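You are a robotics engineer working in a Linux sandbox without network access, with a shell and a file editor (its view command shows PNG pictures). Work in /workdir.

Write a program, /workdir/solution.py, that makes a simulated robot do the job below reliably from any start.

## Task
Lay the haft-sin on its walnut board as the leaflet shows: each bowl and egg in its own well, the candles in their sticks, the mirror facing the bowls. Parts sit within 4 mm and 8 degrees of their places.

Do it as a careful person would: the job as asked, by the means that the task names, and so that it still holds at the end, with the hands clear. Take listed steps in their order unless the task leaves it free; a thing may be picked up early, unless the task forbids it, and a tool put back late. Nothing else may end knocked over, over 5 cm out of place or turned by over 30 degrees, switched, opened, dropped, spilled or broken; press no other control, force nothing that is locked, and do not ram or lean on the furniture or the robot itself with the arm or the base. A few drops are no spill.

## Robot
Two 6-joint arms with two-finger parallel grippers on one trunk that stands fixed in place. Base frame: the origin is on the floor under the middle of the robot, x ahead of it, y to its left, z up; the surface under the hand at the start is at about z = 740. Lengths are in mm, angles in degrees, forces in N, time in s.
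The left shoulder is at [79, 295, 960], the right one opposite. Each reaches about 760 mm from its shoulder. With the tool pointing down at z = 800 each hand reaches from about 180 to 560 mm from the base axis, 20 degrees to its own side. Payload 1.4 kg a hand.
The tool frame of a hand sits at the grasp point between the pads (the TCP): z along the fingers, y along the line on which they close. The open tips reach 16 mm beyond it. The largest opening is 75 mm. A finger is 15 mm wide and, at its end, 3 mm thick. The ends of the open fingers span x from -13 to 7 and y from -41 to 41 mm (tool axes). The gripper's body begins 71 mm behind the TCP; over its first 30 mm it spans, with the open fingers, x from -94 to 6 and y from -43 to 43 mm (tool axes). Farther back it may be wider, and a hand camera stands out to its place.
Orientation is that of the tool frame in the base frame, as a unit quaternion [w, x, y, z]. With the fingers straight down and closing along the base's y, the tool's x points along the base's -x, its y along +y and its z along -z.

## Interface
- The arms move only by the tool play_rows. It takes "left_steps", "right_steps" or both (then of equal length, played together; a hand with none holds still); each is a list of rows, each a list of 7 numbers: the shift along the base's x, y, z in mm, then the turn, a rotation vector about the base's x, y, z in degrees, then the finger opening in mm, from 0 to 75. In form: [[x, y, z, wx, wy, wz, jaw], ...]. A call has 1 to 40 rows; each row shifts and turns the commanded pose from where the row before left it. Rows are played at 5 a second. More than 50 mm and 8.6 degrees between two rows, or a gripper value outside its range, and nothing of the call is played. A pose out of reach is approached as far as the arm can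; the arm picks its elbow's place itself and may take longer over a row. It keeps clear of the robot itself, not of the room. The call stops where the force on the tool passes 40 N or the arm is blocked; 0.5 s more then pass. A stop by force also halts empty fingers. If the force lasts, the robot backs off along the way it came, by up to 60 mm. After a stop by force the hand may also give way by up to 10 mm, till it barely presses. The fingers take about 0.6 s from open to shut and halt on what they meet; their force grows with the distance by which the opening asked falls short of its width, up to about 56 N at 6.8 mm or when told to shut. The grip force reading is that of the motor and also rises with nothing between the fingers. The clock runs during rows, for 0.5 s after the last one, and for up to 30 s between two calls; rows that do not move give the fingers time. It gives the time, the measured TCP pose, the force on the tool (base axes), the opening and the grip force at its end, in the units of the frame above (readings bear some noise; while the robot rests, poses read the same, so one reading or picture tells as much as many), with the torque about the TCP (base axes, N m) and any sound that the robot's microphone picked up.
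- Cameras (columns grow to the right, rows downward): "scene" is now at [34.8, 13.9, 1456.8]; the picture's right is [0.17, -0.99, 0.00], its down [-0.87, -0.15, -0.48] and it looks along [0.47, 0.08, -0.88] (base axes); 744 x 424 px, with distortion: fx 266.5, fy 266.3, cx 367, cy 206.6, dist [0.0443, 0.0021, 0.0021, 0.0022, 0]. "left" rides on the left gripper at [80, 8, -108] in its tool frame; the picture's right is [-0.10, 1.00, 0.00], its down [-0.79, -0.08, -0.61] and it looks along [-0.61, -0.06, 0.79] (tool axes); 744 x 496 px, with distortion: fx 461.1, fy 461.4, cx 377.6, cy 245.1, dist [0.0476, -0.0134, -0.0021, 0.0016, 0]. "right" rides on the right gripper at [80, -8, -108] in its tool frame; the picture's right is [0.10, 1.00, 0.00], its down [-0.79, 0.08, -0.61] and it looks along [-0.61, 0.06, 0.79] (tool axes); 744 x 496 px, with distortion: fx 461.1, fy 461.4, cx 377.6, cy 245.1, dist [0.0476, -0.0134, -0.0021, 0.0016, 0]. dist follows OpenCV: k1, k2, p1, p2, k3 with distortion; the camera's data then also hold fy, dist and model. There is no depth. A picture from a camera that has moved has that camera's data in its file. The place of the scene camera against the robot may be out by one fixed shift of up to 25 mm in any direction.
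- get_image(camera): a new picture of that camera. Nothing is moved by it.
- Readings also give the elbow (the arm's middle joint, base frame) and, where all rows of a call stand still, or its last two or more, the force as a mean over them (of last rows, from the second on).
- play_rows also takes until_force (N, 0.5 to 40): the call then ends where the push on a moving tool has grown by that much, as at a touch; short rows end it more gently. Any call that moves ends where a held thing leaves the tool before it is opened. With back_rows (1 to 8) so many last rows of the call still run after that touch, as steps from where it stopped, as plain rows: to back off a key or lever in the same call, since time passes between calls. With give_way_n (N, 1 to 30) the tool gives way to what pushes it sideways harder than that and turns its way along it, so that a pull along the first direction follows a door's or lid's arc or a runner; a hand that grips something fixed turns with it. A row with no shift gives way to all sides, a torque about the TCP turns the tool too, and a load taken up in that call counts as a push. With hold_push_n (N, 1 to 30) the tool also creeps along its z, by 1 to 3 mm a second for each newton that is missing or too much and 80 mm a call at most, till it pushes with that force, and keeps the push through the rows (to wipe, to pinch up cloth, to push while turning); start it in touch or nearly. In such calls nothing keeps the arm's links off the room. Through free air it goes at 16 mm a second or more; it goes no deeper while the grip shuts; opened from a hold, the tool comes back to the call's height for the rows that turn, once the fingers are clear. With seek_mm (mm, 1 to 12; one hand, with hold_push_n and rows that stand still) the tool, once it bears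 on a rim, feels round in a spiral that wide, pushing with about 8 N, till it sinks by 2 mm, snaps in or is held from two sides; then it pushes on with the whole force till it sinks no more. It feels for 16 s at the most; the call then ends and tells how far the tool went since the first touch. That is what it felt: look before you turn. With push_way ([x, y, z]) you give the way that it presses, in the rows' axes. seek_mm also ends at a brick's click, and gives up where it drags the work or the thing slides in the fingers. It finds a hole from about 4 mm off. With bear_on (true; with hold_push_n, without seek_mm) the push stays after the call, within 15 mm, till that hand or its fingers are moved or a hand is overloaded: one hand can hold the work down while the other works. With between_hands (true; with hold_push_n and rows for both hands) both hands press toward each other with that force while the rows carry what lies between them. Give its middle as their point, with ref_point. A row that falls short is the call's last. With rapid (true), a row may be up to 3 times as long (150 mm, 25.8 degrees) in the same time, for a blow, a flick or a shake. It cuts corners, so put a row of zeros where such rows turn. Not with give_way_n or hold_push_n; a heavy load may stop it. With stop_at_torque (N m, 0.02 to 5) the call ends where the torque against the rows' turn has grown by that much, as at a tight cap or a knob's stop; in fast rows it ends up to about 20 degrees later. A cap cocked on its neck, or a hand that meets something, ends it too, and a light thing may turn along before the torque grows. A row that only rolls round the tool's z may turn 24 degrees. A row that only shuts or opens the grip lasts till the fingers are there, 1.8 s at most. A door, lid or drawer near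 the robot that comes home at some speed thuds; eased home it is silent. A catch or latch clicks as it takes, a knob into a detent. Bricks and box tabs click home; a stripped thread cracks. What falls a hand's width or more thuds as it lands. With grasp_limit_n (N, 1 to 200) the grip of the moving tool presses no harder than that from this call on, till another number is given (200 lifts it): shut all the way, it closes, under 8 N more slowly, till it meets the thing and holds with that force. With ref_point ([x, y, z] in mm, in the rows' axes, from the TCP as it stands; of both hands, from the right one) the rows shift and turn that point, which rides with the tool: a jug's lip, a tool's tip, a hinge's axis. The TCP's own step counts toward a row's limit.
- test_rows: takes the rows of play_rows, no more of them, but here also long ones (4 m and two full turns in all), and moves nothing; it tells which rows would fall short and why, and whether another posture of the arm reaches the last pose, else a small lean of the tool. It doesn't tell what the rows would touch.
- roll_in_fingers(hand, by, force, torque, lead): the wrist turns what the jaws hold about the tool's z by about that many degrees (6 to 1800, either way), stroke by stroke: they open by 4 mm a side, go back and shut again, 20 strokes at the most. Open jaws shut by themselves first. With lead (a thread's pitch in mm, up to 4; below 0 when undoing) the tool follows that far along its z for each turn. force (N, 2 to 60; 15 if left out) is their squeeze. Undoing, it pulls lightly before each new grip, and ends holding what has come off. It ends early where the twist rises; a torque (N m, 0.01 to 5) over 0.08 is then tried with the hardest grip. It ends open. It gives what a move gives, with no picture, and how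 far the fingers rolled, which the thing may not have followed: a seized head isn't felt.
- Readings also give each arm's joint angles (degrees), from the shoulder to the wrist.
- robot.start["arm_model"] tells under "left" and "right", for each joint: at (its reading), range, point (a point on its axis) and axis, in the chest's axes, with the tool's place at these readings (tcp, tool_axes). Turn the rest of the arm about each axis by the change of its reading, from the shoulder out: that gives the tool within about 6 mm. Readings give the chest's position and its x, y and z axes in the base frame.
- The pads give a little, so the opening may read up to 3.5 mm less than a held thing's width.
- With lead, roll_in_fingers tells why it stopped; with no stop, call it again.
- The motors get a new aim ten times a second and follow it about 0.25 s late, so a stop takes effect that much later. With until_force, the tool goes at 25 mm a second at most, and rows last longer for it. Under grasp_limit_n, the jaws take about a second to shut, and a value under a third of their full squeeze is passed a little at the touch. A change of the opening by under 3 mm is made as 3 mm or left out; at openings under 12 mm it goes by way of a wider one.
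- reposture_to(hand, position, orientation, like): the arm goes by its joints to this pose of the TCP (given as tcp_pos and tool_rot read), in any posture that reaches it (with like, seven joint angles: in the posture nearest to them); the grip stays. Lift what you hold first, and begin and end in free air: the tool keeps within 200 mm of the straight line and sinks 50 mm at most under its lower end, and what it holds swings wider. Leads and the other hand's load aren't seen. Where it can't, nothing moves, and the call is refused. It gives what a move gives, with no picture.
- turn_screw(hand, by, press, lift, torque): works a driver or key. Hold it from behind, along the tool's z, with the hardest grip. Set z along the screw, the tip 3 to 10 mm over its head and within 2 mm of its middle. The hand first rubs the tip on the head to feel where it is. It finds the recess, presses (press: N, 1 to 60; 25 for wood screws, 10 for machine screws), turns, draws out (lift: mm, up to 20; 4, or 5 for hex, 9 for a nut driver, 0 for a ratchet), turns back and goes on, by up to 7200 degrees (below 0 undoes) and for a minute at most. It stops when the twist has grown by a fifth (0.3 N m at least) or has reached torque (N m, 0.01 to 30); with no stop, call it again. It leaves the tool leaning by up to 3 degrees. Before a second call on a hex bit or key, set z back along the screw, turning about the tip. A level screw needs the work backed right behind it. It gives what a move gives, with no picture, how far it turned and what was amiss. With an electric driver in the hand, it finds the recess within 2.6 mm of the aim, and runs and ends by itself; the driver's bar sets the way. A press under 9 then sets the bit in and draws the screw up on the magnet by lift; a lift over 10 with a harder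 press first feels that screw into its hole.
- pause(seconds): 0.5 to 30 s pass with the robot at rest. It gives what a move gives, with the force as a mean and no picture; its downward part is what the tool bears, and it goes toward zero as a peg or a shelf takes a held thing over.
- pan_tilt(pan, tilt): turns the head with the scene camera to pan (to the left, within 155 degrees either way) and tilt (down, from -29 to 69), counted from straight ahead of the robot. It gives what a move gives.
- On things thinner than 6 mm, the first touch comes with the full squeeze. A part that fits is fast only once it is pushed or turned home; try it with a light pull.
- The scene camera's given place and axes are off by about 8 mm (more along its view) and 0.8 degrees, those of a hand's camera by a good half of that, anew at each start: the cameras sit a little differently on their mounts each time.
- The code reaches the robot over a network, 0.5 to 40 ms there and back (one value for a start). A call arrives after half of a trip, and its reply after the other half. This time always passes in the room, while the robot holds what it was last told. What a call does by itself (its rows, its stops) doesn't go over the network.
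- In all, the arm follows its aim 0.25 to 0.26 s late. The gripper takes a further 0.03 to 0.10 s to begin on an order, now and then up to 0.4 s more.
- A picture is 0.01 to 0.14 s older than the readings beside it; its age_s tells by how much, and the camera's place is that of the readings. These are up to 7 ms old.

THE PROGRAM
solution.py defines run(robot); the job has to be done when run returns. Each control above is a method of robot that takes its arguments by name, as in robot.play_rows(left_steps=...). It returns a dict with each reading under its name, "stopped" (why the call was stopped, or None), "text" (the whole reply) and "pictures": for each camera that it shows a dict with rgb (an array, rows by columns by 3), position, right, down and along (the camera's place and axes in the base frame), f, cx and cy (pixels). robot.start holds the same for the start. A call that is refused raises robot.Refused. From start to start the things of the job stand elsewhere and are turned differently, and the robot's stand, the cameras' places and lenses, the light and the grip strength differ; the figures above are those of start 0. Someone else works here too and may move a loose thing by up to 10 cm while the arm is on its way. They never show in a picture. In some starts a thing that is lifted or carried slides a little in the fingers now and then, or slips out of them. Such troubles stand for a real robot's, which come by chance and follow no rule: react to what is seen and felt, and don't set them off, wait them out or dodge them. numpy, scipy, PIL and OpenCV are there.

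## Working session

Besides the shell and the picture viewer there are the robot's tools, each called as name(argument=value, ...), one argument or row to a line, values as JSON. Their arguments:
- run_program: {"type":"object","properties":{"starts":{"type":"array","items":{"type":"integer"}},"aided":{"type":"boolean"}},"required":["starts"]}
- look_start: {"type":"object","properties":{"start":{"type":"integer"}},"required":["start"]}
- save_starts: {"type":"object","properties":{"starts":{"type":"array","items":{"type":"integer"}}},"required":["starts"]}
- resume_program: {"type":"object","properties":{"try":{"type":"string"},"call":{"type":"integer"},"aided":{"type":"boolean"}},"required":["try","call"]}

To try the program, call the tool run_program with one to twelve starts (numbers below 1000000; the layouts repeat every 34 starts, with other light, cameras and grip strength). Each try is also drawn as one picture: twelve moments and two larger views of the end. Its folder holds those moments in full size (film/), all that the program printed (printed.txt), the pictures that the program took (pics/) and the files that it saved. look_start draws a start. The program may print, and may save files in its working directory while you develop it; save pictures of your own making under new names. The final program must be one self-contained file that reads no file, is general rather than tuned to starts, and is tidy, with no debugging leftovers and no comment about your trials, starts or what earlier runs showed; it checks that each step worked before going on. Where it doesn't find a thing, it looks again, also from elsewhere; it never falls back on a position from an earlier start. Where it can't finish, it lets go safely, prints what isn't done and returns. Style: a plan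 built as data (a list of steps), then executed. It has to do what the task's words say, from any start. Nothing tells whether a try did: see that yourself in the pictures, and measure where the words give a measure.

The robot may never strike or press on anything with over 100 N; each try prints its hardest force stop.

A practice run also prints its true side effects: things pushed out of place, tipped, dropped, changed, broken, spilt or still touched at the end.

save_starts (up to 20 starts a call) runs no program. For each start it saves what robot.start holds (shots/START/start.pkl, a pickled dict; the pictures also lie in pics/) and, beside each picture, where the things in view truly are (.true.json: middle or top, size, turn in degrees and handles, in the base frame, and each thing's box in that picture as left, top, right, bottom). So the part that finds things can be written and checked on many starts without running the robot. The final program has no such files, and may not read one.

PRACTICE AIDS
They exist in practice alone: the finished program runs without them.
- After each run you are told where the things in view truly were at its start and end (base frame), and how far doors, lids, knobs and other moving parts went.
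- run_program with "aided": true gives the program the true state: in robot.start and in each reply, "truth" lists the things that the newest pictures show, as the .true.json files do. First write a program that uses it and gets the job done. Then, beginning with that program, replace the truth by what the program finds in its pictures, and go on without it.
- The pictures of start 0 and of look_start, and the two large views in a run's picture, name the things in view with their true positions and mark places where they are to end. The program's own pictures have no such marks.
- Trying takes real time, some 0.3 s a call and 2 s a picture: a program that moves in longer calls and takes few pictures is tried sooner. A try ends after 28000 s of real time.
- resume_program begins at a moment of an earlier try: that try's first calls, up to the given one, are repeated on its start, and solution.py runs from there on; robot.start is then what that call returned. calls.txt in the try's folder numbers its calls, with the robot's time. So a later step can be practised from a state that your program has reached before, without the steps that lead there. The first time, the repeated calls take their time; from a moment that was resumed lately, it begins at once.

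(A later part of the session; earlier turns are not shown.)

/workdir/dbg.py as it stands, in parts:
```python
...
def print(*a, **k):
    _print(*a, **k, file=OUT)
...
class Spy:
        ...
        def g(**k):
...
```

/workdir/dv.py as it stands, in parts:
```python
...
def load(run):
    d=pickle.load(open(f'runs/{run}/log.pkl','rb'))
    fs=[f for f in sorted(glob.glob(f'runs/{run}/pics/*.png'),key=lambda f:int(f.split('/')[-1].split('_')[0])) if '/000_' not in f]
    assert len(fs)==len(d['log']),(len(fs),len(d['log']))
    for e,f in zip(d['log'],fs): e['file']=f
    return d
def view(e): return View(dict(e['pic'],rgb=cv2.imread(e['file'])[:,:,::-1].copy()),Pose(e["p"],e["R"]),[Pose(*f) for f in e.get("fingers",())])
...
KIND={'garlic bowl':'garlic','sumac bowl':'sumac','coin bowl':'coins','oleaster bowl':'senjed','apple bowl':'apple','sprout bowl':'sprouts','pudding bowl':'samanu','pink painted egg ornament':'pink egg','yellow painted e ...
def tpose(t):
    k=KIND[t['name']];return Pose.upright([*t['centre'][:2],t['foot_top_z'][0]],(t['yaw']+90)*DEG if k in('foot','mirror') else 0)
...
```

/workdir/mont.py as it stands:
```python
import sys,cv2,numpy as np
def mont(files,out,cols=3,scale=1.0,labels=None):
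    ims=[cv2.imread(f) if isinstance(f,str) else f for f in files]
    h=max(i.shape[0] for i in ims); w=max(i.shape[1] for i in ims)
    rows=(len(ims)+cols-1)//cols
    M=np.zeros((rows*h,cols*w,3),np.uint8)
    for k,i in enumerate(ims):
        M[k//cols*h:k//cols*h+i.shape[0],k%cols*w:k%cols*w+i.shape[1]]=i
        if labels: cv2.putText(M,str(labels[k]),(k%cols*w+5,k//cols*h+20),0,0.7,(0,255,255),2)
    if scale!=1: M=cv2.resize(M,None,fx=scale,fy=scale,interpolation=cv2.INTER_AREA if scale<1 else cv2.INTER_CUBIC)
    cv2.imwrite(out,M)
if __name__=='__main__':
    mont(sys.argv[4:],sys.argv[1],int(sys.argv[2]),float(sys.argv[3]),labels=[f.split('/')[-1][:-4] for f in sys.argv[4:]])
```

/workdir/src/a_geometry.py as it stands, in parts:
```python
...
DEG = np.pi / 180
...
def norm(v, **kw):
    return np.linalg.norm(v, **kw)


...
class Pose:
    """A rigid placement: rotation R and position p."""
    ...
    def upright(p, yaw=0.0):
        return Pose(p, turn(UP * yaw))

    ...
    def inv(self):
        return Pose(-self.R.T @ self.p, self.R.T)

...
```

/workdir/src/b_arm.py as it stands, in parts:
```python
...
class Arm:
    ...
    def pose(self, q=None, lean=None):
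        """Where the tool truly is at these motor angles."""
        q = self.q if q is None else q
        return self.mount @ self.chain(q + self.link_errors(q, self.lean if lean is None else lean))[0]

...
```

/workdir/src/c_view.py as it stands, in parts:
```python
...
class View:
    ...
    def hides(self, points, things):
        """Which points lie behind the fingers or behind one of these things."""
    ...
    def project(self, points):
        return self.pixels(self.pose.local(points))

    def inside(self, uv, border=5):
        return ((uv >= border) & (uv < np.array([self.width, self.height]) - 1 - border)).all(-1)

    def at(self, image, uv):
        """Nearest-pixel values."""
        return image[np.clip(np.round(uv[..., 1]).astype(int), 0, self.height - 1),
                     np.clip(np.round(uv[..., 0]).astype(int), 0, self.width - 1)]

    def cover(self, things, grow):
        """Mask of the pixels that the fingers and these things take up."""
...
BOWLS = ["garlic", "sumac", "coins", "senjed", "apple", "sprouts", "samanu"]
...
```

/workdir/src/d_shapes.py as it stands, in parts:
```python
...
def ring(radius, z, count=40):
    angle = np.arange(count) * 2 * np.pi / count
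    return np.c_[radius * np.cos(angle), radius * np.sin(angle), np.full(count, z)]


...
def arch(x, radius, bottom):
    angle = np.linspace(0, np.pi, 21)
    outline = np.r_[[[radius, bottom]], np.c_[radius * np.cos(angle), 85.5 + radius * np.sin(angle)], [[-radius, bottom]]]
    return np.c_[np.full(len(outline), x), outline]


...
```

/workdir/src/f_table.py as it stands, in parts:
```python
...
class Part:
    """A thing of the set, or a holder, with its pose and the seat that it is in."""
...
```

run_program(
  starts=[35,36,37,38,40,41,42,43,44,45,46,47],
  aided=true,
)

```text
start 35: the program ran to its end; ended at 85 s after 45 calls; force stops 0; side effects: none; picture: runs/017_start35/film.png
truly, at the start (base frame, mm): walnut haft-sin board middle [416.0, 93.0, 751.0], turned -95.0 degrees; garlic bowl middle [332.0, 369.0, 772.0], turned -90.0 degrees; sumac bowl middle [415.0, 489.0, 764.0], turned -90.0 degrees; coin bowl middle [496.0, 368.0, 766.0], turned -90.0 degrees; oleaster bowl middle [332.0, 455.0, 768.0], turned -90.0 degrees; apple bowl middle [414.0, 333.0, 779.0], turned -90.0 degrees; sprout bowl middle [508.0, 498.0, 774.0], turned -88.0 degrees; pudding bowl middle [414.0, 411.0, 762.0], turned -90.0 degrees; pink painted egg ornament middle [337.0, -275.0, 776.0], turned -90.0 degrees; brass candlestick middle [415.0, -147.0, 778.0], turned -90.0 degrees; red candle middle [495.0, -145.0, 786.0], turned -90.0 degrees; yellow painted egg ornament middle [337.0, -175.0, 776.0], turned -90.0 degrees; brass candlestick middle [415.0, -303.0, 778.0], turned -90.0 degrees; red candle middle [495.0, -305.0, 786.0], turned -90.0 degrees; brass mirror foot middle [427.0, -234.0, 756.0], turned -101.0 degrees; arched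 mirror middle [508.0, -225.0, 801.0], turned -90.0 degrees
truly, at the end (base frame, mm): walnut haft-sin board middle [416.0, 93.0, 751.0], turned -95.0 degrees; garlic bowl middle [332.0, 369.0, 772.0], turned -90.0 degrees; sumac bowl middle [415.0, 489.0, 764.0], turned -90.0 degrees; coin bowl middle [496.0, 368.0, 766.0], turned -90.0 degrees; oleaster bowl middle [332.0, 455.0, 768.0], turned -90.0 degrees; apple bowl middle [414.0, 333.0, 779.0], turned -90.0 degrees; sprout bowl middle [508.0, 498.0, 774.0], turned -88.0 degrees; pudding bowl middle [414.0, 411.0, 762.0], turned -90.0 degrees; pink painted egg ornament middle [337.0, -275.0, 776.0], turned -90.0 degrees; brass candlestick middle [415.0, -147.0, 778.0], turned -90.0 degrees; red candle middle [495.0, -145.0, 786.0], turned -90.0 degrees; yellow painted egg ornament middle [337.0, -175.0, 776.0], turned -90.0 degrees; brass candlestick middle [415.0, -303.0, 778.0], turned -90.0 degrees; red candle middle [495.0, -305.0, 786.0], turned -90.0 degrees; brass mirror foot middle [427.0, -234.0, 756.0], turned -101.0 degrees; arched mirror middle [508.0, -225.0, 801.0], turned -90.0 degrees

start 36: the program ran to its end; ended at 89 s after 45 calls; force stops 0; side effects: none; picture: runs/017_start36/film.png
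truly, at the start (base frame, mm): walnut haft-sin board middle [516.0, 101.0, 751.0], turned -90.0 degrees; garlic bowl middle [421.0, 368.0, 772.0], turned -92.0 degrees; sumac bowl middle [508.0, 485.0, 764.0], turned -92.0 degrees; coin bowl middle [593.0, 364.0, 766.0], turned 80.0 degrees; oleaster bowl middle [424.0, 454.0, 768.0], turned -92.0 degrees; apple bowl middle [501.0, 330.0, 779.0], turned -92.0 degrees; sprout bowl middle [588.0, 447.0, 774.0], turned -92.0 degrees; pudding bowl middle [505.0, 408.0, 762.0], turned -92.0 degrees; pink painted egg ornament middle [436.0, -272.0, 776.0], turned -91.0 degrees; brass candlestick middle [516.0, -145.0, 778.0], turned -91.0 degrees; red candle middle [596.0, -145.0, 786.0], turned -91.0 degrees; yellow painted egg ornament middle [438.0, -172.0, 776.0], turned -91.0 degrees; brass candlestick middle [499.0, -288.0, 778.0], turned 168.0 degrees; red candle middle [593.0, -305.0, 786.0], turned -91.0 degrees; brass mirror foot middle [515.0, -223.0, 756.0], turned -91.0 degrees; arched mirror middle [608.0, -225.0, 801.0], turned -91.0 degrees
truly, at the end (base frame, mm): walnut haft-sin board middle [516.0, 101.0, 751.0], turned -90.0 degrees; garlic bowl middle [421.0, 368.0, 772.0], turned -92.0 degrees; sumac bowl middle [508.0, 485.0, 764.0], turned -92.0 degrees; coin bowl middle [593.0, 364.0, 766.0], turned 80.0 degrees; oleaster bowl middle [424.0, 454.0, 768.0], turned -92.0 degrees; apple bowl middle [501.0, 330.0, 779.0], turned -92.0 degrees; sprout bowl middle [588.0, 447.0, 774.0], turned -92.0 degrees; pudding bowl middle [505.0, 408.0, 762.0], turned -92.0 degrees; pink painted egg ornament middle [436.0, -272.0, 776.0], turned -91.0 degrees; brass candlestick middle [516.0, -145.0,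 778.0], turned -91.0 degrees; red candle middle [596.0, -145.0, 786.0], turned -91.0 degrees; yellow painted egg ornament middle [438.0, -172.0, 776.0], turned -91.0 degrees; brass candlestick middle [499.0, -288.0, 778.0], turned 168.0 degrees; red candle middle [593.0, -305.0, 786.0], turned -91.0 degrees; brass mirror foot middle [515.0, -223.0, 756.0], turned -91.0 degrees; arched mirror middle [608.0, -225.0, 801.0], turned -91.0 degrees

start 37: the program ran to its end; ended at 87 s after 45 calls; force stops 0; side effects: none; picture: runs/017_start37/film.png
truly, at the start (base frame, mm): walnut haft-sin board middle [475.0, 99.0, 751.0], turned -92.0 degrees; garlic bowl middle [371.0, 372.0, 772.0], turned -92.0 degrees; sumac bowl middle [458.0, 490.0, 764.0], turned -92.0 degrees; coin bowl middle [535.0, 365.0, 766.0], turned -92.0 degrees; oleaster bowl middle [374.0, 458.0, 768.0], turned -92.0 degrees; apple bowl middle [452.0, 334.0, 779.0], turned -92.0 degrees; sprout bowl middle [557.0, 478.0, 774.0], turned -72.0 degrees; pudding bowl middle [455.0, 412.0, 762.0], turned -92.0 degrees; pink painted egg ornament middle [370.0, -272.0, 776.0], turned -93.0 degrees; brass candlestick middle [453.0, -148.0, 778.0], turned -93.0 degrees; red candle middle [533.0, -149.0, 786.0], turned -93.0 degrees; yellow painted egg ornament middle [374.0, -172.0, 776.0], turned -93.0 degrees; brass candlestick middle [477.0, -303.0, 778.0], turned 109.0 degrees; red candle middle [526.0, -309.0, 786.0], turned -93.0 degrees; brass mirror foot middle [450.0, -226.0, 756.0], turned -93.0 degrees; arched mirror middle [543.0, -230.0, 801.0], turned -93.0 degrees
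truly, at the end (base frame, mm): walnut haft-sin board middle [475.0, 99.0, 751.0], turned -92.0 degrees; garlic bowl middle [371.0, 372.0, 772.0], turned -92.0 degrees; sumac bowl middle [458.0, 490.0, 764.0], turned -92.0 degrees; coin bowl middle [535.0, 365.0, 766.0], turned -92.0 degrees; oleaster bowl middle [374.0, 458.0, 768.0], turned -92.0 degrees; apple bowl middle [452.0, 334.0, 779.0], turned -92.0 degrees; sprout bowl middle [557.0, 478.0, 774.0], turned -72.0 degrees; pudding bowl middle [455.0, 412.0, 762.0], turned -92.0 degrees; pink painted egg ornament middle [370.0, -272.0, 776.0], turned -93.0 degrees; brass candlestick middle [453.0, -148.0, 778.0], turned -93.0 degrees; red candle middle [533.0, -149.0, 786.0], turned -93.0 degrees; yellow painted egg ornament middle [374.0, -172.0, 776.0], turned -93.0 degrees; brass candlestick middle [477.0, -303.0, 778.0], turned 109.0 degrees; red candle middle [526.0, -309.0, 786.0], turned -93.0 degrees; brass mirror foot middle [450.0, -226.0, 756.0], turned -93.0 degrees; arched mirror middle [543.0, -230.0, 801.0], turned -93.0 degrees

start 38: the program ran to its end; ended at 84 s after 45 calls; force stops 0; side effects: none; picture: runs/017_start38/film.png
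truly, at the start (base frame, mm): walnut haft-sin board middle [502.0, 88.0, 751.0], turned -87.0 degrees; garlic bowl middle [455.0, 366.0, 772.0], turned -91.0 degrees; sumac bowl middle [539.0, 485.0, 764.0], turned -91.0 degrees; coin bowl middle [619.0, 363.0, 766.0], turned -91.0 degrees; oleaster bowl middle [456.0, 452.0, 768.0], turned -91.0 degrees; apple bowl middle [536.0, 329.0, 779.0], turned -91.0 degrees; sprout bowl middle [643.0, 476.0, 774.0], turned -172.0 degrees; pudding bowl middle [538.0, 407.0, 762.0], turned -91.0 degrees; pink painted egg ornament middle [437.0, -275.0, 776.0], turned -90.0 degrees; brass candlestick middle [516.0, -148.0, 778.0], turned -90.0 degrees; red candle middle [596.0, -147.0, 786.0], turned -90.0 degrees; yellow painted egg ornament middle [438.0, -175.0, 776.0], turned -90.0 degrees; brass candlestick middle [515.0, -304.0, 778.0], turned -90.0 degrees; red candle middle [595.0, -307.0, 786.0], turned -90.0 degrees; brass mirror foot middle [516.0, -226.0, 756.0], turned -90.0 degrees; arched mirror middle [609.0, -227.0, 801.0], turned -90.0 degrees
truly, at the end (base frame, mm): walnut haft-sin board middle [502.0, 88.0, 751.0], turned -87.0 degrees; garlic bowl middle [455.0, 366.0, 772.0], turned -91.0 degrees; sumac bowl middle [539.0, 485.0, 764.0], turned -91.0 degrees; coin bowl middle [619.0, 363.0, 766.0], turned -91.0 degrees; oleaster bowl middle [456.0, 452.0, 768.0], turned -91.0 degrees; apple bowl middle [536.0, 329.0, 779.0], turned -91.0 degrees; sprout bowl middle [643.0, 476.0, 774.0], turned -172.0 degrees; pudding bowl middle [538.0, 407.0, 762.0], turned -91.0 degrees; pink painted egg ornament middle [437.0, -275.0, 776.0], turned -90.0 degrees; brass candlestick middle [516.0, -148.0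, 778.0], turned -90.0 degrees; red candle middle [596.0, -147.0, 786.0], turned -90.0 degrees; yellow painted egg ornament middle [438.0, -175.0, 776.0], turned -90.0 degrees; brass candlestick middle [515.0, -304.0, 778.0], turned -90.0 degrees; red candle middle [595.0, -307.0, 786.0], turned -90.0 degrees; brass mirror foot middle [516.0, -226.0, 756.0], turned -90.0 degrees; arched mirror middle [609.0, -227.0, 801.0], turned -90.0 degrees

start 40: the program ran to its end; ended at 88 s after 45 calls; force stops 0; side effects: none; picture: runs/017_start40/film.png
truly, at the start (base frame, mm): walnut haft-sin board middle [456.0, -10.0, 751.0], turned -91.0 degrees; garlic bowl middle [373.0, 264.0, 772.0], turned -92.0 degrees; sumac bowl middle [459.0, 382.0, 764.0], turned -92.0 degrees; coin bowl middle [537.0, 258.0, 766.0], turned -92.0 degrees; oleaster bowl middle [376.0, 350.0, 768.0], turned -92.0 degrees; apple bowl middle [454.0, 226.0, 779.0], turned -92.0 degrees; sprout bowl middle [550.0, 377.0, 774.0], turned 31.0 degrees; pudding bowl middle [457.0, 304.0, 762.0], turned -92.0 degrees; pink painted egg ornament middle [387.0, -375.0, 776.0], turned -90.0 degrees; brass candlestick middle [465.0, -247.0, 778.0], turned -90.0 degrees; red candle middle [545.0, -245.0, 786.0], turned -90.0 degrees; yellow painted egg ornament middle [387.0, -275.0, 776.0], turned -90.0 degrees; brass candlestick middle [456.0, -397.0, 778.0], turned 87.0 degrees; red candle middle [545.0, -405.0, 786.0], turned -90.0 degrees; brass mirror foot middle [489.0, -338.0, 756.0], turned -167.0 degrees; arched mirror middle [558.0, -325.0, 801.0], turned -90.0 degrees
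truly, at the end (base frame, mm): walnut haft-sin board middle [456.0, -10.0, 751.0], turned -91.0 degrees; garlic bowl middle [373.0, 264.0, 772.0], turned -92.0 degrees; sumac bowl middle [459.0, 382.0, 764.0], turned -92.0 degrees; coin bowl middle [537.0, 258.0, 766.0], turned -92.0 degrees; oleaster bowl middle [376.0, 350.0, 768.0], turned -92.0 degrees; apple bowl middle [454.0, 226.0, 779.0], turned -92.0 degrees; sprout bowl middle [550.0, 377.0, 774.0], turned 31.0 degrees; pudding bowl middle [457.0, 304.0, 762.0], turned -92.0 degrees; pink painted egg ornament middle [387.0, -375.0, 776.0], turned -90.0 degrees; brass candlestick middle [465.0, -247.0, 778.0], turned -90.0 degrees; red candle middle [545.0, -245.0, 786.0], turned -90.0 degrees; yellow painted egg ornament middle [387.0, -275.0, 776.0], turned -90.0 degrees; brass candlestick middle [456.0, -397.0, 778.0], turned 87.0 degrees; red candle middle [545.0, -405.0, 786.0], turned -90.0 degrees; brass mirror foot middle [489.0, -338.0, 756.0], turned -167.0 degrees; arched mirror middle [558.0, -325.0, 801.0], turned -90.0 degrees

start 41: the program ran to its end; ended at 85 s after 45 calls; force stops 0; side effects: none; picture: runs/017_start41/film.png
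truly, at the start (base frame, mm): walnut haft-sin board middle [415.0, 48.0, 751.0], turned -89.0 degrees; garlic bowl middle [316.0, 329.0, 772.0], turned -94.0 degrees; sumac bowl middle [406.0, 444.0, 764.0], turned -94.0 degrees; coin bowl middle [479.0, 318.0, 766.0], turned -94.0 degrees; oleaster bowl middle [322.0, 414.0, 768.0], turned -94.0 degrees; apple bowl middle [395.0, 288.0, 779.0], turned -94.0 degrees; sprout bowl middle [508.0, 395.0, 774.0], turned 19.0 degrees; pudding bowl middle [400.0, 366.0, 762.0], turned -94.0 degrees; pink painted egg ornament middle [308.0, -315.0, 776.0], turned -96.0 degrees; brass candlestick middle [399.0, -196.0, 778.0], turned -96.0 degrees; red candle middle [479.0, -202.0, 786.0], turned -96.0 degrees; yellow painted egg ornament middle [319.0, -215.0, 776.0], turned -96.0 degrees; brass candlestick middle [409.0, -368.0, 778.0], turned 87.0 degrees; red candle middle [462.0, -361.0, 786.0], turned -96.0 degrees; brass mirror foot middle [391.0, -273.0, 756.0], turned -96.0 degrees; arched mirror middle [484.0, -283.0, 801.0], turned -96.0 degrees
truly, at the end (base frame, mm): walnut haft-sin board middle [415.0, 48.0, 751.0], turned -89.0 degrees; garlic bowl middle [316.0, 329.0, 772.0], turned -94.0 degrees; sumac bowl middle [406.0, 444.0, 764.0], turned -94.0 degrees; coin bowl middle [479.0, 318.0, 766.0], turned -94.0 degrees; oleaster bowl middle [322.0, 414.0, 768.0], turned -94.0 degrees; apple bowl middle [395.0, 288.0, 779.0], turned -94.0 degrees; sprout bowl middle [508.0, 395.0, 774.0], turned 19.0 degrees; pudding bowl middle [400.0, 366.0, 762.0], turned -94.0 degrees; pink painted egg ornament middle [308.0, -315.0, 776.0], turned -96.0 degrees; brass candlestick middle [399.0, -196.0, 778.0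], turned -96.0 degrees; red candle middle [479.0, -202.0, 786.0], turned -96.0 degrees; yellow painted egg ornament middle [319.0, -215.0, 776.0], turned -96.0 degrees; brass candlestick middle [409.0, -368.0, 778.0], turned 87.0 degrees; red candle middle [462.0, -361.0, 786.0], turned -96.0 degrees; brass mirror foot middle [391.0, -273.0, 756.0], turned -96.0 degrees; arched mirror middle [484.0, -283.0, 801.0], turned -96.0 degrees

start 42: the program ran to its end; ended at 86 s after 45 calls; force stops 0; side effects: none; picture: runs/017_start42/film.png
truly, at the start (base frame, mm): walnut haft-sin board middle [359.0, -14.0, 751.0], turned -91.0 degrees; garlic bowl middle [286.0, 275.0, 772.0], turned -93.0 degrees; sumac bowl middle [375.0, 391.0, 764.0], turned -93.0 degrees; coin bowl middle [466.0, 264.0, 766.0], turned -97.0 degrees; oleaster bowl middle [291.0, 361.0, 768.0], turned -93.0 degrees; apple bowl middle [366.0, 236.0, 779.0], turned -93.0 degrees; sprout bowl middle [455.0, 351.0, 774.0], turned -93.0 degrees; pudding bowl middle [371.0, 313.0, 762.0], turned -93.0 degrees; pink painted egg ornament middle [288.0, -380.0, 776.0], turned -88.0 degrees; brass candlestick middle [362.0, -249.0, 778.0], turned -88.0 degrees; red candle middle [442.0, -244.0, 786.0], turned -88.0 degrees; yellow painted egg ornament middle [285.0, -280.0, 776.0], turned -88.0 degrees; brass candlestick middle [347.0, -396.0, 778.0], turned 100.0 degrees; red candle middle [447.0, -404.0, 786.0], turned -88.0 degrees; brass mirror foot middle [364.0, -327.0, 756.0], turned -88.0 degrees; arched mirror middle [457.0, -324.0, 801.0], turned -88.0 degrees
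truly, at the end (base frame, mm): walnut haft-sin board middle [359.0, -14.0, 751.0], turned -91.0 degrees; garlic bowl middle [286.0, 275.0, 772.0], turned -93.0 degrees; sumac bowl middle [375.0, 391.0, 764.0], turned -93.0 degrees; coin bowl middle [466.0, 264.0, 766.0], turned -97.0 degrees; oleaster bowl middle [291.0, 361.0, 768.0], turned -93.0 degrees; apple bowl middle [366.0, 236.0, 779.0], turned -93.0 degrees; sprout bowl middle [455.0, 351.0, 774.0], turned -93.0 degrees; pudding bowl middle [371.0, 313.0, 762.0], turned -93.0 degrees; pink painted egg ornament middle [288.0, -380.0, 776.0], turned -88.0 degrees; brass candlestick middle [362.0, -249.0, 778.0], turned -88.0 degrees; red candle middle [442.0, -244.0, 786.0], turned -88.0 degrees; yellow painted egg ornament middle [285.0, -280.0, 776.0], turned -88.0 degrees; brass candlestick middle [347.0, -396.0, 778.0], turned 100.0 degrees; red candle middle [447.0, -404.0, 786.0], turned -88.0 degrees; brass mirror foot middle [364.0, -327.0, 756.0], turned -88.0 degrees; arched mirror middle [457.0, -324.0, 801.0], turned -88.0 degrees

start 43: the program ran to its end; ended at 86 s after 45 calls; force stops 0; side effects: none; picture: runs/017_start43/film.png
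truly, at the start (base frame, mm): walnut haft-sin board middle [504.0, 37.0, 751.0], turned -88.0 degrees; garlic bowl middle [425.0, 325.0, 772.0], turned -92.0 degrees; sumac bowl middle [512.0, 443.0, 764.0], turned -92.0 degrees; coin bowl middle [589.0, 319.0, 766.0], turned -92.0 degrees; oleaster bowl middle [429.0, 411.0, 768.0], turned -92.0 degrees; apple bowl middle [506.0, 287.0, 779.0], turned -92.0 degrees; sprout bowl middle [593.0, 405.0, 774.0], turned -92.0 degrees; pudding bowl middle [509.0, 365.0, 762.0], turned -92.0 degrees; pink painted egg ornament middle [437.0, -325.0, 776.0], turned -90.0 degrees; brass candlestick middle [515.0, -197.0, 778.0], turned -90.0 degrees; red candle middle [595.0, -195.0, 786.0], turned -90.0 degrees; yellow painted egg ornament middle [437.0, -225.0, 776.0], turned -90.0 degrees; brass candlestick middle [520.0, -363.0, 778.0], turned -90.0 degrees; red candle middle [595.0, -355.0, 786.0], turned -90.0 degrees; brass mirror foot middle [526.0, -252.0, 756.0], turned 11.0 degrees; arched mirror middle [608.0, -275.0, 801.0], turned -90.0 degrees
truly, at the end (base frame, mm): walnut haft-sin board middle [504.0, 37.0, 751.0], turned -88.0 degrees; garlic bowl middle [425.0, 325.0, 772.0], turned -92.0 degrees; sumac bowl middle [512.0, 443.0, 764.0], turned -92.0 degrees; coin bowl middle [589.0, 319.0, 766.0], turned -92.0 degrees; oleaster bowl middle [429.0, 411.0, 768.0], turned -92.0 degrees; apple bowl middle [506.0, 287.0, 779.0], turned -92.0 degrees; sprout bowl middle [593.0, 405.0, 774.0], turned -92.0 degrees; pudding bowl middle [509.0, 365.0, 762.0], turned -92.0 degrees; pink painted egg ornament middle [437.0, -325.0, 776.0], turned -90.0 degrees; brass candlestick middle [515.0, -197.0, 778.0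], turned -90.0 degrees; red candle middle [595.0, -195.0, 786.0], turned -90.0 degrees; yellow painted egg ornament middle [437.0, -225.0, 776.0], turned -90.0 degrees; brass candlestick middle [520.0, -363.0, 778.0], turned -90.0 degrees; red candle middle [595.0, -355.0, 786.0], turned -90.0 degrees; brass mirror foot middle [526.0, -252.0, 756.0], turned 11.0 degrees; arched mirror middle [608.0, -275.0, 801.0], turned -90.0 degrees

start 44: the program ran to its end; ended at 87 s after 45 calls; force stops 0; side effects: none; picture: runs/017_start44/film.png
truly, at the start (base frame, mm): walnut haft-sin board middle [421.0, 0.0, 751.0], turned -89.0 degrees; garlic bowl middle [338.0, 276.0, 772.0], turned -94.0 degrees; sumac bowl middle [427.0, 391.0, 764.0], turned -94.0 degrees; coin bowl middle [501.0, 265.0, 766.0], turned -94.0 degrees; oleaster bowl middle [343.0, 361.0, 768.0], turned -94.0 degrees; apple bowl middle [417.0, 235.0, 779.0], turned -94.0 degrees; sprout bowl middle [507.0, 351.0, 774.0], turned -94.0 degrees; pudding bowl middle [422.0, 313.0, 762.0], turned -94.0 degrees; pink painted egg ornament middle [345.0, -371.0, 776.0], turned -93.0 degrees; brass candlestick middle [430.0, -248.0, 778.0], turned -93.0 degrees; red candle middle [510.0, -251.0, 786.0], turned -93.0 degrees; yellow painted egg ornament middle [350.0, -271.0, 776.0], turned -93.0 degrees; brass candlestick middle [421.0, -404.0, 778.0], turned -93.0 degrees; red candle middle [501.0, -410.0, 786.0], turned -93.0 degrees; brass mirror foot middle [425.0, -326.0, 756.0], turned -93.0 degrees; arched mirror middle [518.0, -331.0, 801.0], turned -93.0 degrees
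truly, at the end (base frame, mm): walnut haft-sin board middle [421.0, 0.0, 751.0], turned -89.0 degrees; garlic bowl middle [338.0, 276.0, 772.0], turned -94.0 degrees; sumac bowl middle [427.0, 391.0, 764.0], turned -94.0 degrees; coin bowl middle [501.0, 265.0, 766.0], turned -94.0 degrees; oleaster bowl middle [343.0, 361.0, 768.0], turned -94.0 degrees; apple bowl middle [417.0, 235.0, 779.0], turned -94.0 degrees; sprout bowl middle [507.0, 351.0, 774.0], turned -94.0 degrees; pudding bowl middle [422.0, 313.0, 762.0], turned -94.0 degrees; pink painted egg ornament middle [345.0, -371.0, 776.0], turned -93.0 degrees; brass candlestick middle [430.0, -248.0, 778.0], turned -93.0 degrees; red candle middle [510.0, -251.0, 786.0], turned -93.0 degrees; yellow painted egg ornament middle [350.0, -271.0, 776.0], turned -93.0 degrees; brass candlestick middle [421.0, -404.0, 778.0], turned -93.0 degrees; red candle middle [501.0, -410.0, 786.0], turned -93.0 degrees; brass mirror foot middle [425.0, -326.0, 756.0], turned -93.0 degrees; arched mirror middle [518.0, -331.0, 801.0], turned -93.0 degrees

start 45: the program ran to its end; ended at 86 s after 45 calls; force stops 0; side effects: none; picture: runs/017_start45/film.png
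truly, at the start (base frame, mm): walnut haft-sin board middle [400.0, 43.0, 751.0], turned -94.0 degrees; garlic bowl middle [315.0, 330.0, 772.0], turned -96.0 degrees; sumac bowl middle [410.0, 442.0, 764.0], turned -96.0 degrees; coin bowl middle [478.0, 312.0, 766.0], turned -96.0 degrees; oleaster bowl middle [324.0, 416.0, 768.0], turned -96.0 degrees; apple bowl middle [393.0, 287.0, 779.0], turned -96.0 degrees; sprout bowl middle [488.0, 398.0, 774.0], turned -96.0 degrees; pudding bowl middle [401.0, 364.0, 762.0], turned -96.0 degrees; pink painted egg ornament middle [337.0, -325.0, 776.0], turned -90.0 degrees; brass candlestick middle [415.0, -197.0, 778.0], turned -90.0 degrees; red candle middle [495.0, -195.0, 786.0], turned -90.0 degrees; yellow painted egg ornament middle [337.0, -225.0, 776.0], turned -90.0 degrees; brass candlestick middle [415.0, -353.0, 778.0], turned -90.0 degrees; red candle middle [495.0, -355.0, 786.0], turned -90.0 degrees; brass mirror foot middle [415.0, -275.0, 756.0], turned -90.0 degrees; arched mirror middle [508.0, -275.0, 801.0], turned -90.0 degrees
truly, at the end (base frame, mm): walnut haft-sin board middle [400.0, 43.0, 751.0], turned -94.0 degrees; garlic bowl middle [315.0, 330.0, 772.0], turned -96.0 degrees; sumac bowl middle [410.0, 442.0, 764.0], turned -96.0 degrees; coin bowl middle [478.0, 312.0, 766.0], turned -96.0 degrees; oleaster bowl middle [324.0, 416.0, 768.0], turned -96.0 degrees; apple bowl middle [393.0, 287.0, 779.0], turned -96.0 degrees; sprout bowl middle [488.0, 398.0, 774.0], turned -96.0 degrees; pudding bowl middle [401.0, 364.0, 762.0], turned -96.0 degrees; pink painted egg ornament middle [337.0, -325.0, 776.0], turned -90.0 degrees; brass candlestick middle [415.0, -197.0,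 778.0], turned -90.0 degrees; red candle middle [495.0, -195.0, 786.0], turned -90.0 degrees; yellow painted egg ornament middle [337.0, -225.0, 776.0], turned -90.0 degrees; brass candlestick middle [415.0, -353.0, 778.0], turned -90.0 degrees; red candle middle [495.0, -355.0, 786.0], turned -90.0 degrees; brass mirror foot middle [415.0, -275.0, 756.0], turned -90.0 degrees; arched mirror middle [508.0, -275.0, 801.0], turned -90.0 degrees

start 46: the program ran to its end; ended at 83 s after 45 calls; force stops 0; side effects: none; picture: runs/017_start46/film.png
truly, at the start (base frame, mm): walnut haft-sin board middle [438.0, 43.0, 751.0], turned -90.0 degrees; garlic bowl middle [363.0, 315.0, 772.0], turned -91.0 degrees; sumac bowl middle [447.0, 435.0, 764.0], turned -91.0 degrees; coin bowl middle [527.0, 313.0, 766.0], turned -91.0 degrees; oleaster bowl middle [364.0, 401.0, 768.0], turned -91.0 degrees; apple bowl middle [445.0, 279.0, 779.0], turned -91.0 degrees; sprout bowl middle [544.0, 423.0, 774.0], turned 104.0 degrees; pudding bowl middle [446.0, 357.0, 762.0], turned -91.0 degrees; pink painted egg ornament middle [372.0, -319.0, 776.0], turned -95.0 degrees; brass candlestick middle [461.0, -198.0, 778.0], turned -95.0 degrees; red candle middle [541.0, -204.0, 786.0], turned -95.0 degrees; yellow painted egg ornament middle [381.0, -219.0, 776.0], turned -95.0 degrees; brass candlestick middle [447.0, -354.0, 778.0], turned -95.0 degrees; red candle middle [526.0, -363.0, 786.0], turned -95.0 degrees; brass mirror foot middle [454.0, -276.0, 756.0], turned -95.0 degrees; arched mirror middle [547.0, -285.0, 801.0], turned -95.0 degrees
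truly, at the end (base frame, mm): walnut haft-sin board middle [438.0, 43.0, 751.0], turned -90.0 degrees; garlic bowl middle [363.0, 315.0, 772.0], turned -91.0 degrees; sumac bowl middle [447.0, 435.0, 764.0], turned -91.0 degrees; coin bowl middle [527.0, 313.0, 766.0], turned -91.0 degrees; oleaster bowl middle [364.0, 401.0, 768.0], turned -91.0 degrees; apple bowl middle [445.0, 279.0, 779.0], turned -91.0 degrees; sprout bowl middle [544.0, 423.0, 774.0], turned 104.0 degrees; pudding bowl middle [446.0, 357.0, 762.0], turned -91.0 degrees; pink painted egg ornament middle [372.0, -319.0, 776.0], turned -95.0 degrees; brass candlestick middle [461.0, -198.0, 778.0], turned -95.0 degrees; red candle middle [541.0, -204.0, 786.0], turned -95.0 degrees; yellow painted egg ornament middle [381.0, -219.0, 776.0], turned -95.0 degrees; brass candlestick middle [447.0, -354.0, 778.0], turned -95.0 degrees; red candle middle [526.0, -363.0, 786.0], turned -95.0 degrees; brass mirror foot middle [454.0, -276.0, 756.0], turned -95.0 degrees; arched mirror middle [547.0, -285.0, 801.0], turned -95.0 degrees

start 47: the program ran to its end; ended at 84 s after 45 calls; force stops 0; side effects: none; picture: runs/017_start47/film.png
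truly, at the start (base frame, mm): walnut haft-sin board middle [511.0, -60.0, 751.0], turned -90.0 degrees; garlic bowl middle [406.0, 224.0, 772.0], turned -94.0 degrees; sumac bowl middle [497.0, 338.0, 764.0], turned -94.0 degrees; coin bowl middle [570.0, 211.0, 766.0], turned -94.0 degrees; oleaster bowl middle [412.0, 309.0, 768.0], turned -94.0 degrees; apple bowl middle [485.0, 183.0, 779.0], turned -94.0 degrees; sprout bowl middle [601.0, 343.0, 774.0], turned -52.0 degrees; pudding bowl middle [491.0, 260.0, 762.0], turned -94.0 degrees; pink painted egg ornament middle [434.0, -425.0, 776.0], turned -89.0 degrees; brass candlestick middle [509.0, -295.0, 778.0], turned -89.0 degrees; red candle middle [589.0, -291.0, 786.0], turned -89.0 degrees; yellow painted egg ornament middle [431.0, -325.0, 776.0], turned -89.0 degrees; brass candlestick middle [513.0, -451.0, 778.0], turned -89.0 degrees; red candle middle [593.0, -451.0, 786.0], turned -89.0 degrees; brass mirror foot middle [507.0, -357.0, 756.0], turned 11.0 degrees; arched mirror middle [604.0, -371.0, 801.0], turned -89.0 degrees
truly, at the end (base frame, mm): walnut haft-sin board middle [511.0, -60.0, 751.0], turned -90.0 degrees; garlic bowl middle [406.0, 224.0, 772.0], turned -94.0 degrees; sumac bowl middle [497.0, 338.0, 764.0], turned -94.0 degrees; coin bowl middle [570.0, 211.0, 766.0], turned -94.0 degrees; oleaster bowl middle [412.0, 309.0, 768.0], turned -94.0 degrees; apple bowl middle [485.0, 183.0, 779.0], turned -94.0 degrees; sprout bowl middle [601.0, 343.0, 774.0], turned -52.0 degrees; pudding bowl middle [491.0, 260.0, 762.0], turned -94.0 degrees; pink painted egg ornament middle [434.0, -425.0, 776.0], turned -89.0 degrees; brass candlestick middle [509.0, -295.0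, 778.0], turned -89.0 degrees; red candle middle [589.0, -291.0, 786.0], turned -89.0 degrees; yellow painted egg ornament middle [431.0, -325.0, 776.0], turned -89.0 degrees; brass candlestick middle [513.0, -451.0, 778.0], turned -89.0 degrees; red candle middle [593.0, -451.0, 786.0], turned -89.0 degrees; brass mirror foot middle [507.0, -357.0, 756.0], turned 11.0 degrees; arched mirror middle [604.0, -371.0, 801.0], turned -89.0 degrees
```

```bash
cd /workdir && export OMP_NUM_THREADS=1 && cat > t.py <<'E'
from dv import *
runs=sorted(r.split('/')[1] for r in glob.glob('runs/017_*'))
ims=[]
for r in runs:
    L=load(r)['log']
    print(r,''.join('x' if e['tracked'] else '.' for e in L[1:]))
    ims+= [cv2.imread(L[i]['file'])[:330] for i in(7,17)]
mont(ims,'v/m.png',4,0.75,[r[4:] for r in runs for _ in(0,1)])
E
python3 t.py
```

```text
017_start35 xxxxxxxxxxxxxxxxxxxx
017_start36 xxxxxxxxxxxxxxxxxxxx
017_start37 xxxxxxxxxxxxxxxxxxxx
017_start38 xxxxxxxxxxxxxxxxxxxx
017_start40 xxxxxxxxxxxxxxxxxxxx
017_start41 xxxxxxxxxxxxxxxxxxxx
017_start42 xxxxxxxxxxxxxxxxxxxx
017_start43 xxxxxxxxxxxxxxxxxxxx
017_start44 xxxxxxxxxxxxxxxxxxxx
017_start45 xxxxxxxxxxxxxxxxxxxx
017_start46 xxxxxxxxxxxxxxxxxxxx
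017_start47 xxxxxxxxxxxxxxxxxxxx
```

View /workdir/v/m.png

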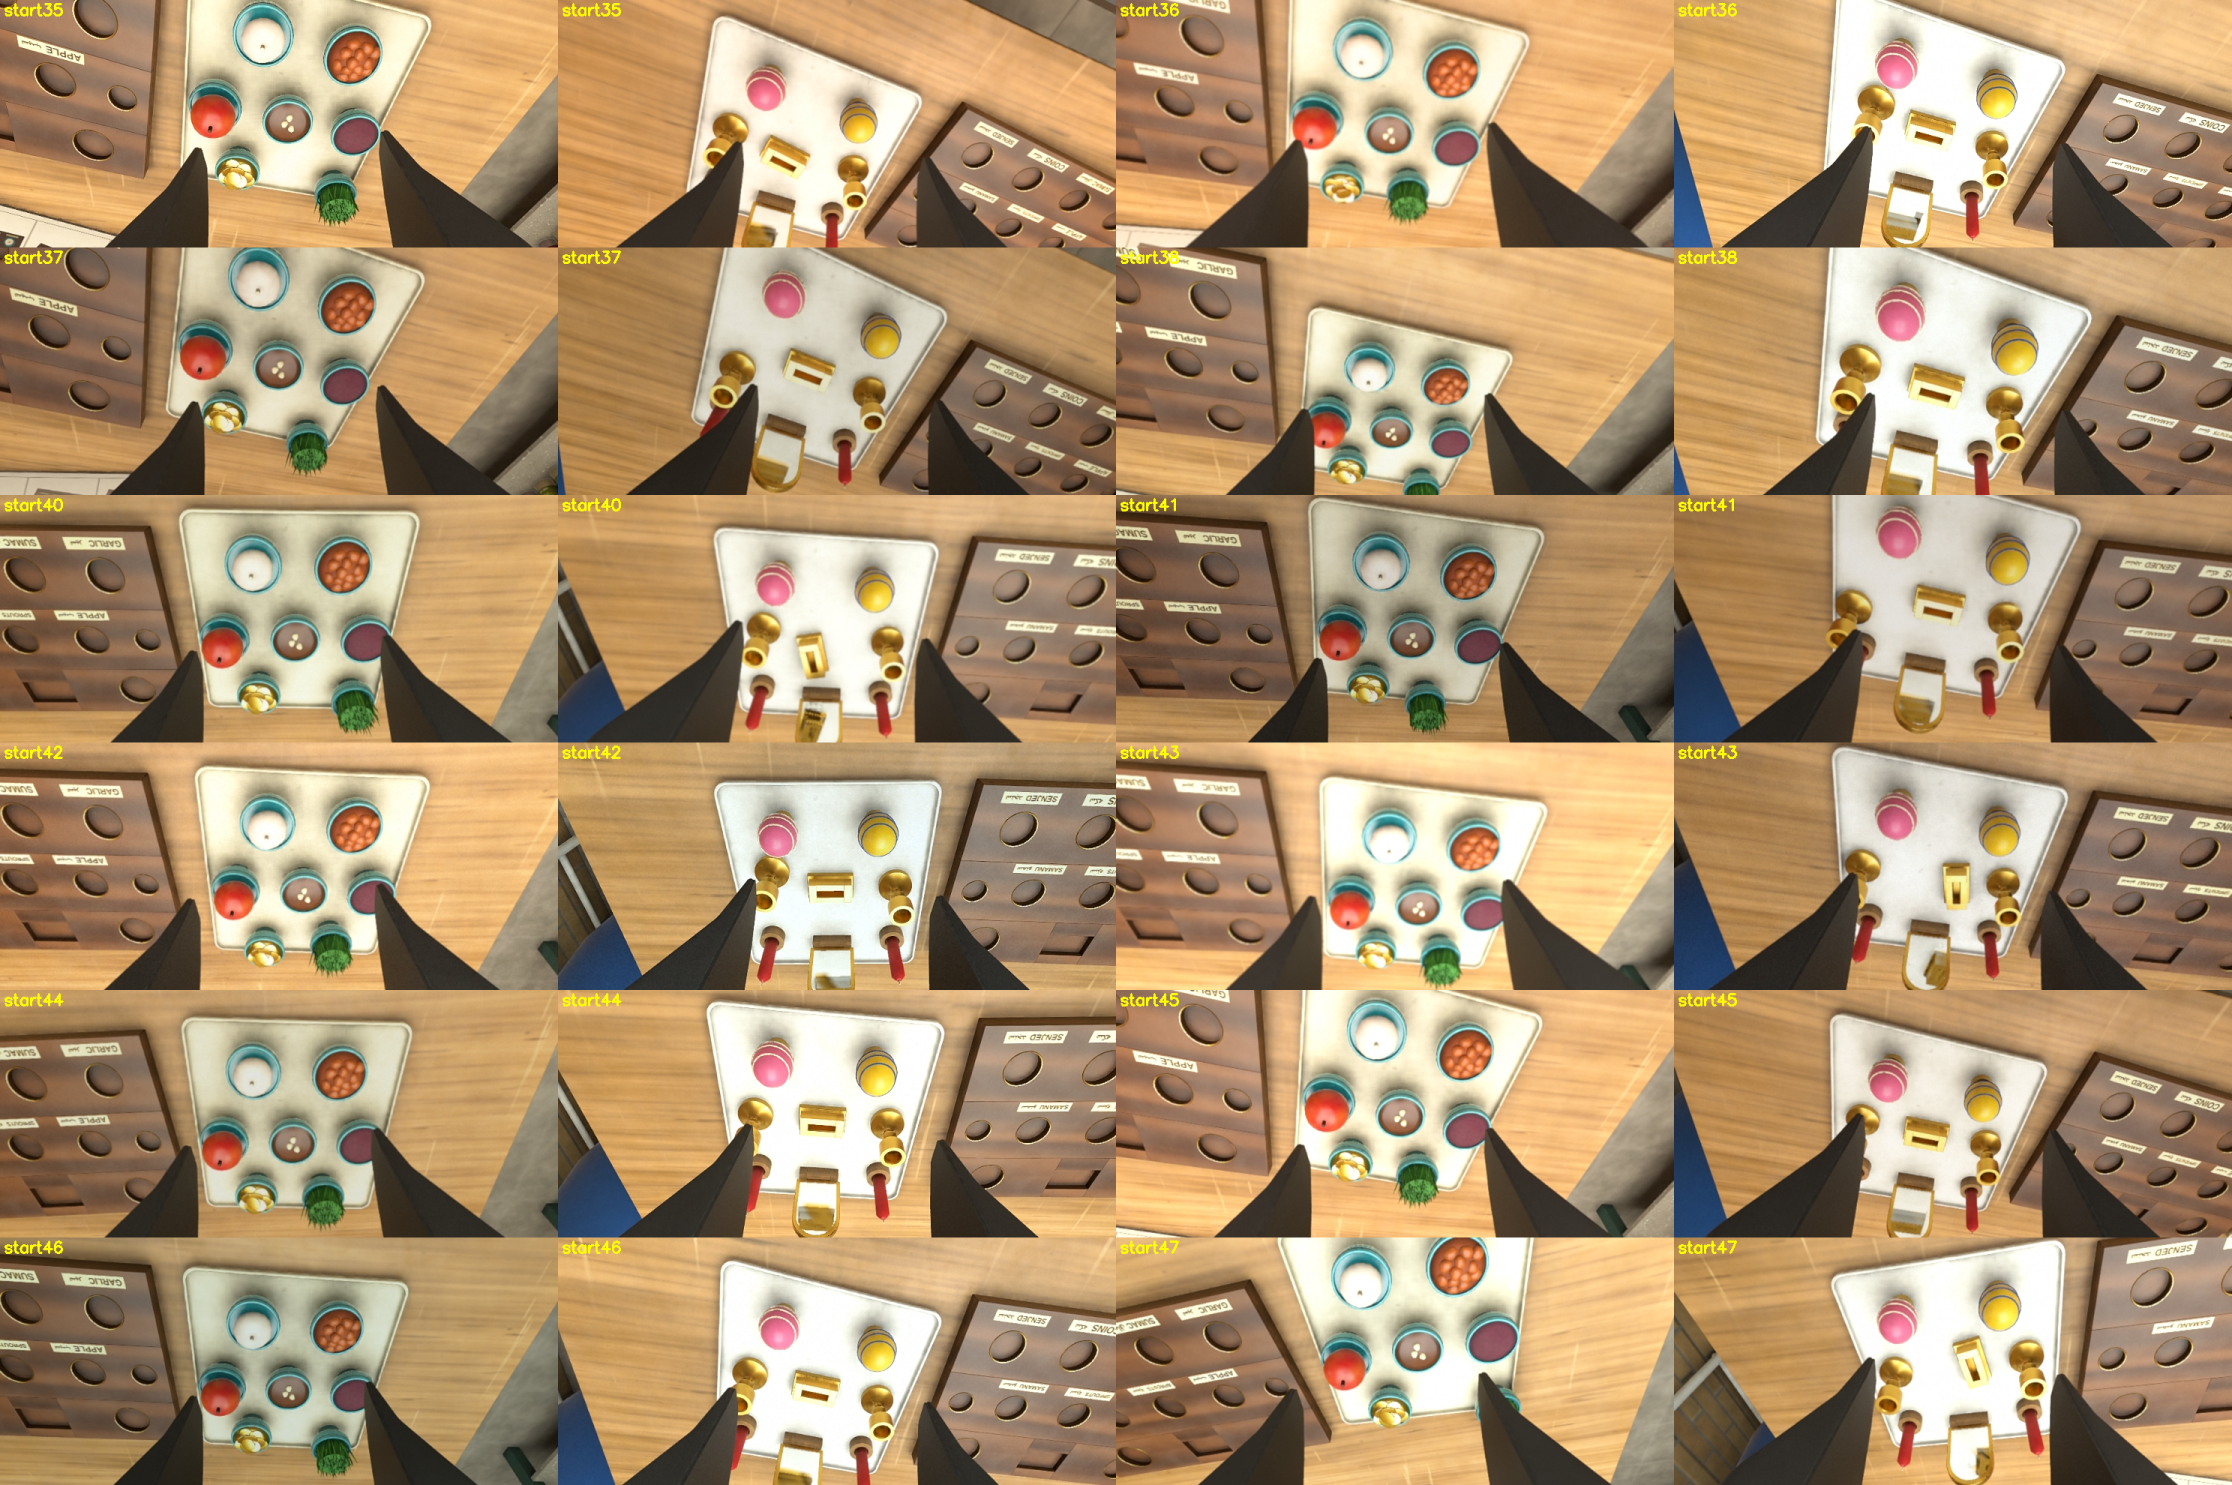

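```bash
cd /workdir && export OMP_NUM_THREADS=1 && cat >> dv.py <<'E'
def truths(L):
    T=[]
    for e in L[::-1]:
        for t in e['truth']:
            if not any(u['name']==t['name'] and norm(np.subtract(u['centre'],t['centre']))<3 for u in T): T.append(t)
    B=[t for t in T if 'board' in t['name']][-1];b=Pose(*L[-1]['board'])
    to=b@Pose.upright(np.array(B['centre'])+[0,0,11],(B['yaw']+90)*DEG).inv()
    return b,[Part(KIND[t['name']],to@tpose(t)) for t in T if t['name'] in KIND]
E
cat > t.py <<'E'
from dv import *
runs=sorted(r.split('/')[1] for r in glob.glob('runs/017_*'))
C={};M={}
for r in runs:
    L=load(r)['log'];b,T=truths(L);Mr={}
    for i in(7,8,9,10,17,18,19,20):
        v=view(L[i]);hid=v.cover([],3)
        def add(k,pts,o):
            uv=v.project(pts);g=v.inside(uv)&(v.at(hid,uv)==0)&~v.hides(pts,o)
            if g.sum(): C.setdefault(k,[]).append(v.at(v.colours,uv[g]));Mr.setdefault(k,[]).append(v.at(v.colours,uv[g]))
        for t in T:
            o=[u for u in T if u is not t];k=t.kind
            if k in BOWLS:
                add(k,t.pose(np.r_[ring(7,0,8),ring(13,0,12)]+[0,0,min(t.shape.height-5,45)]),o)
                if k in('sumac','samanu'):add('teal',t.pose(ring(25.5,33,20)),o)
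            elif 'egg' in k: add(k,t.pose(np.r_[ring(10,35,8),ring(10,45,8)]),o)
            elif k=='candle': add(k,t.pose(np.c_[np.zeros((10,2)),np.linspace(35,75,10)]),o)
            elif k=='stick': add(k,t.pose(np.r_[ring(14,7,8),ring(9,58,8)]),o)
            elif k=='foot': add(k,t.pose(np.r_[ring(10,7,8),ring(9,18,8)]),o)
            elif k=='mirror': add(k,t.pose(arch(0,26,20)),o)
        add('wood',b(np.c_[np.full(40,-150),np.linspace(-170,170,40),np.full(40,-22)]),T)
        add('board',b(np.c_[np.full(40,35),np.linspace(-160,160,40),np.full(40,0)]),T)
    for k in Mr: M.setdefault(k,[]).append(np.median(np.vstack(Mr[k]),0))
f=lambda c:np.c_[np.log((c[:,0]+15)/(c[:,1]+15)),np.log((c[:,1]+15)/(c[:,2]+15)),np.log(c.max(1)+15)]
for k in C:
    F=f(np.vstack(C[k]));G=f(np.array(M[k]))
    print(f'{k:11}',*[np.percentile(F[:,j],[10,50,90]) for j in range(3)],'| run medians',G.min(0),G.max(0))
E
python3 t.py
```

```text
garlic      [-0.    0.01  0.05] [0.   0.06 0.11] [5.43 5.59 5.6 ] | run medians [-0.02 -0.    5.43] [0.05 0.09 5.6 ]
sumac       [0.44 0.48 0.52] [-0.1  -0.08 -0.05] [4.8  5.   5.12] | run medians [ 0.41 -0.09  4.77] [ 0.54 -0.05  5.11]
teal        [-0.49 -0.36 -0.13] [-0.01  0.03  0.09] [4.51 5.13 5.44] | run medians [-0.51  0.01  4.92] [-0.17  0.09  5.39]
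coins       [0.   0.16 0.32] [0.08 0.69 1.19] [5.16 5.43 5.59] | run medians [0.11 0.55 5.27] [0.24 0.89 5.57]
senjed      [0.43 0.55 0.64] [0.33 0.5  0.63] [5.1  5.36 5.56] | run medians [0.5  0.48 5.16] [0.59 0.55 5.53]
apple       [0.57 0.95 1.2 ] [0.12 0.26 0.53] [5.15 5.39 5.57] | run medians [0.88 0.37 5.19] [1.05 0.53 5.53]
sprouts     [-0.53 -0.46 -0.4 ] [0.61 0.78 0.92] [4.42 4.72 5.07] | run medians [-0.54  0.73  4.53] [-0.43  0.83  4.89]
samanu      [0.07 0.17 0.31] [0.1  0.17 0.27] [4.96 5.18 5.48] | run medians [0.12 0.1  4.97] [0.19 0.17 5.27]
board       [0.18 0.23 0.3 ] [0.15 0.19 0.26] [4.81 5.04 5.24] | run medians [0.18 0.15 4.85] [0.29 0.23 5.16]
pink egg    [0.41 0.66 0.72] [-0.22 -0.19 -0.06] [5.26 5.47 5.6 ] | run medians [ 0.6  -0.23  5.34] [ 0.7  -0.16  5.58]
stick       [0.06 0.29 0.54] [0.43 0.89 1.41] [4.82 5.19 5.55] | run medians [0.25 0.8  5.09] [0.34 0.93 5.27]
candle      [0.96 1.07 1.17] [0.09 0.13 0.17] [4.97 5.14 5.28] | run medians [1.   0.1  4.98] [1.1  0.17 5.2 ]
yellow egg  [0.07 0.19 0.25] [0.58 1.23 1.4 ] [5.18 5.44 5.6 ] | run medians [0.16 1.17 5.32] [0.26 1.3  5.55]
foot        [0.   0.24 0.53] [0.13 0.8  1.55] [5.   5.41 5.6 ] | run medians [0.13 0.63 5.29] [0.28 0.94 5.57]
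mirror      [0.2 0.3 0.4] [0.59 0.84 1.09] [4.93 5.2  5.4 ] | run medians [0.26 0.75 5.08] [0.36 0.9  5.26]
wood        [0.18 0.21 0.25] [0.29 0.33 0.38] [5.32 5.45 5.55] | run medians [0.18 0.31 5.31] [0.26 0.41 5.55]
```

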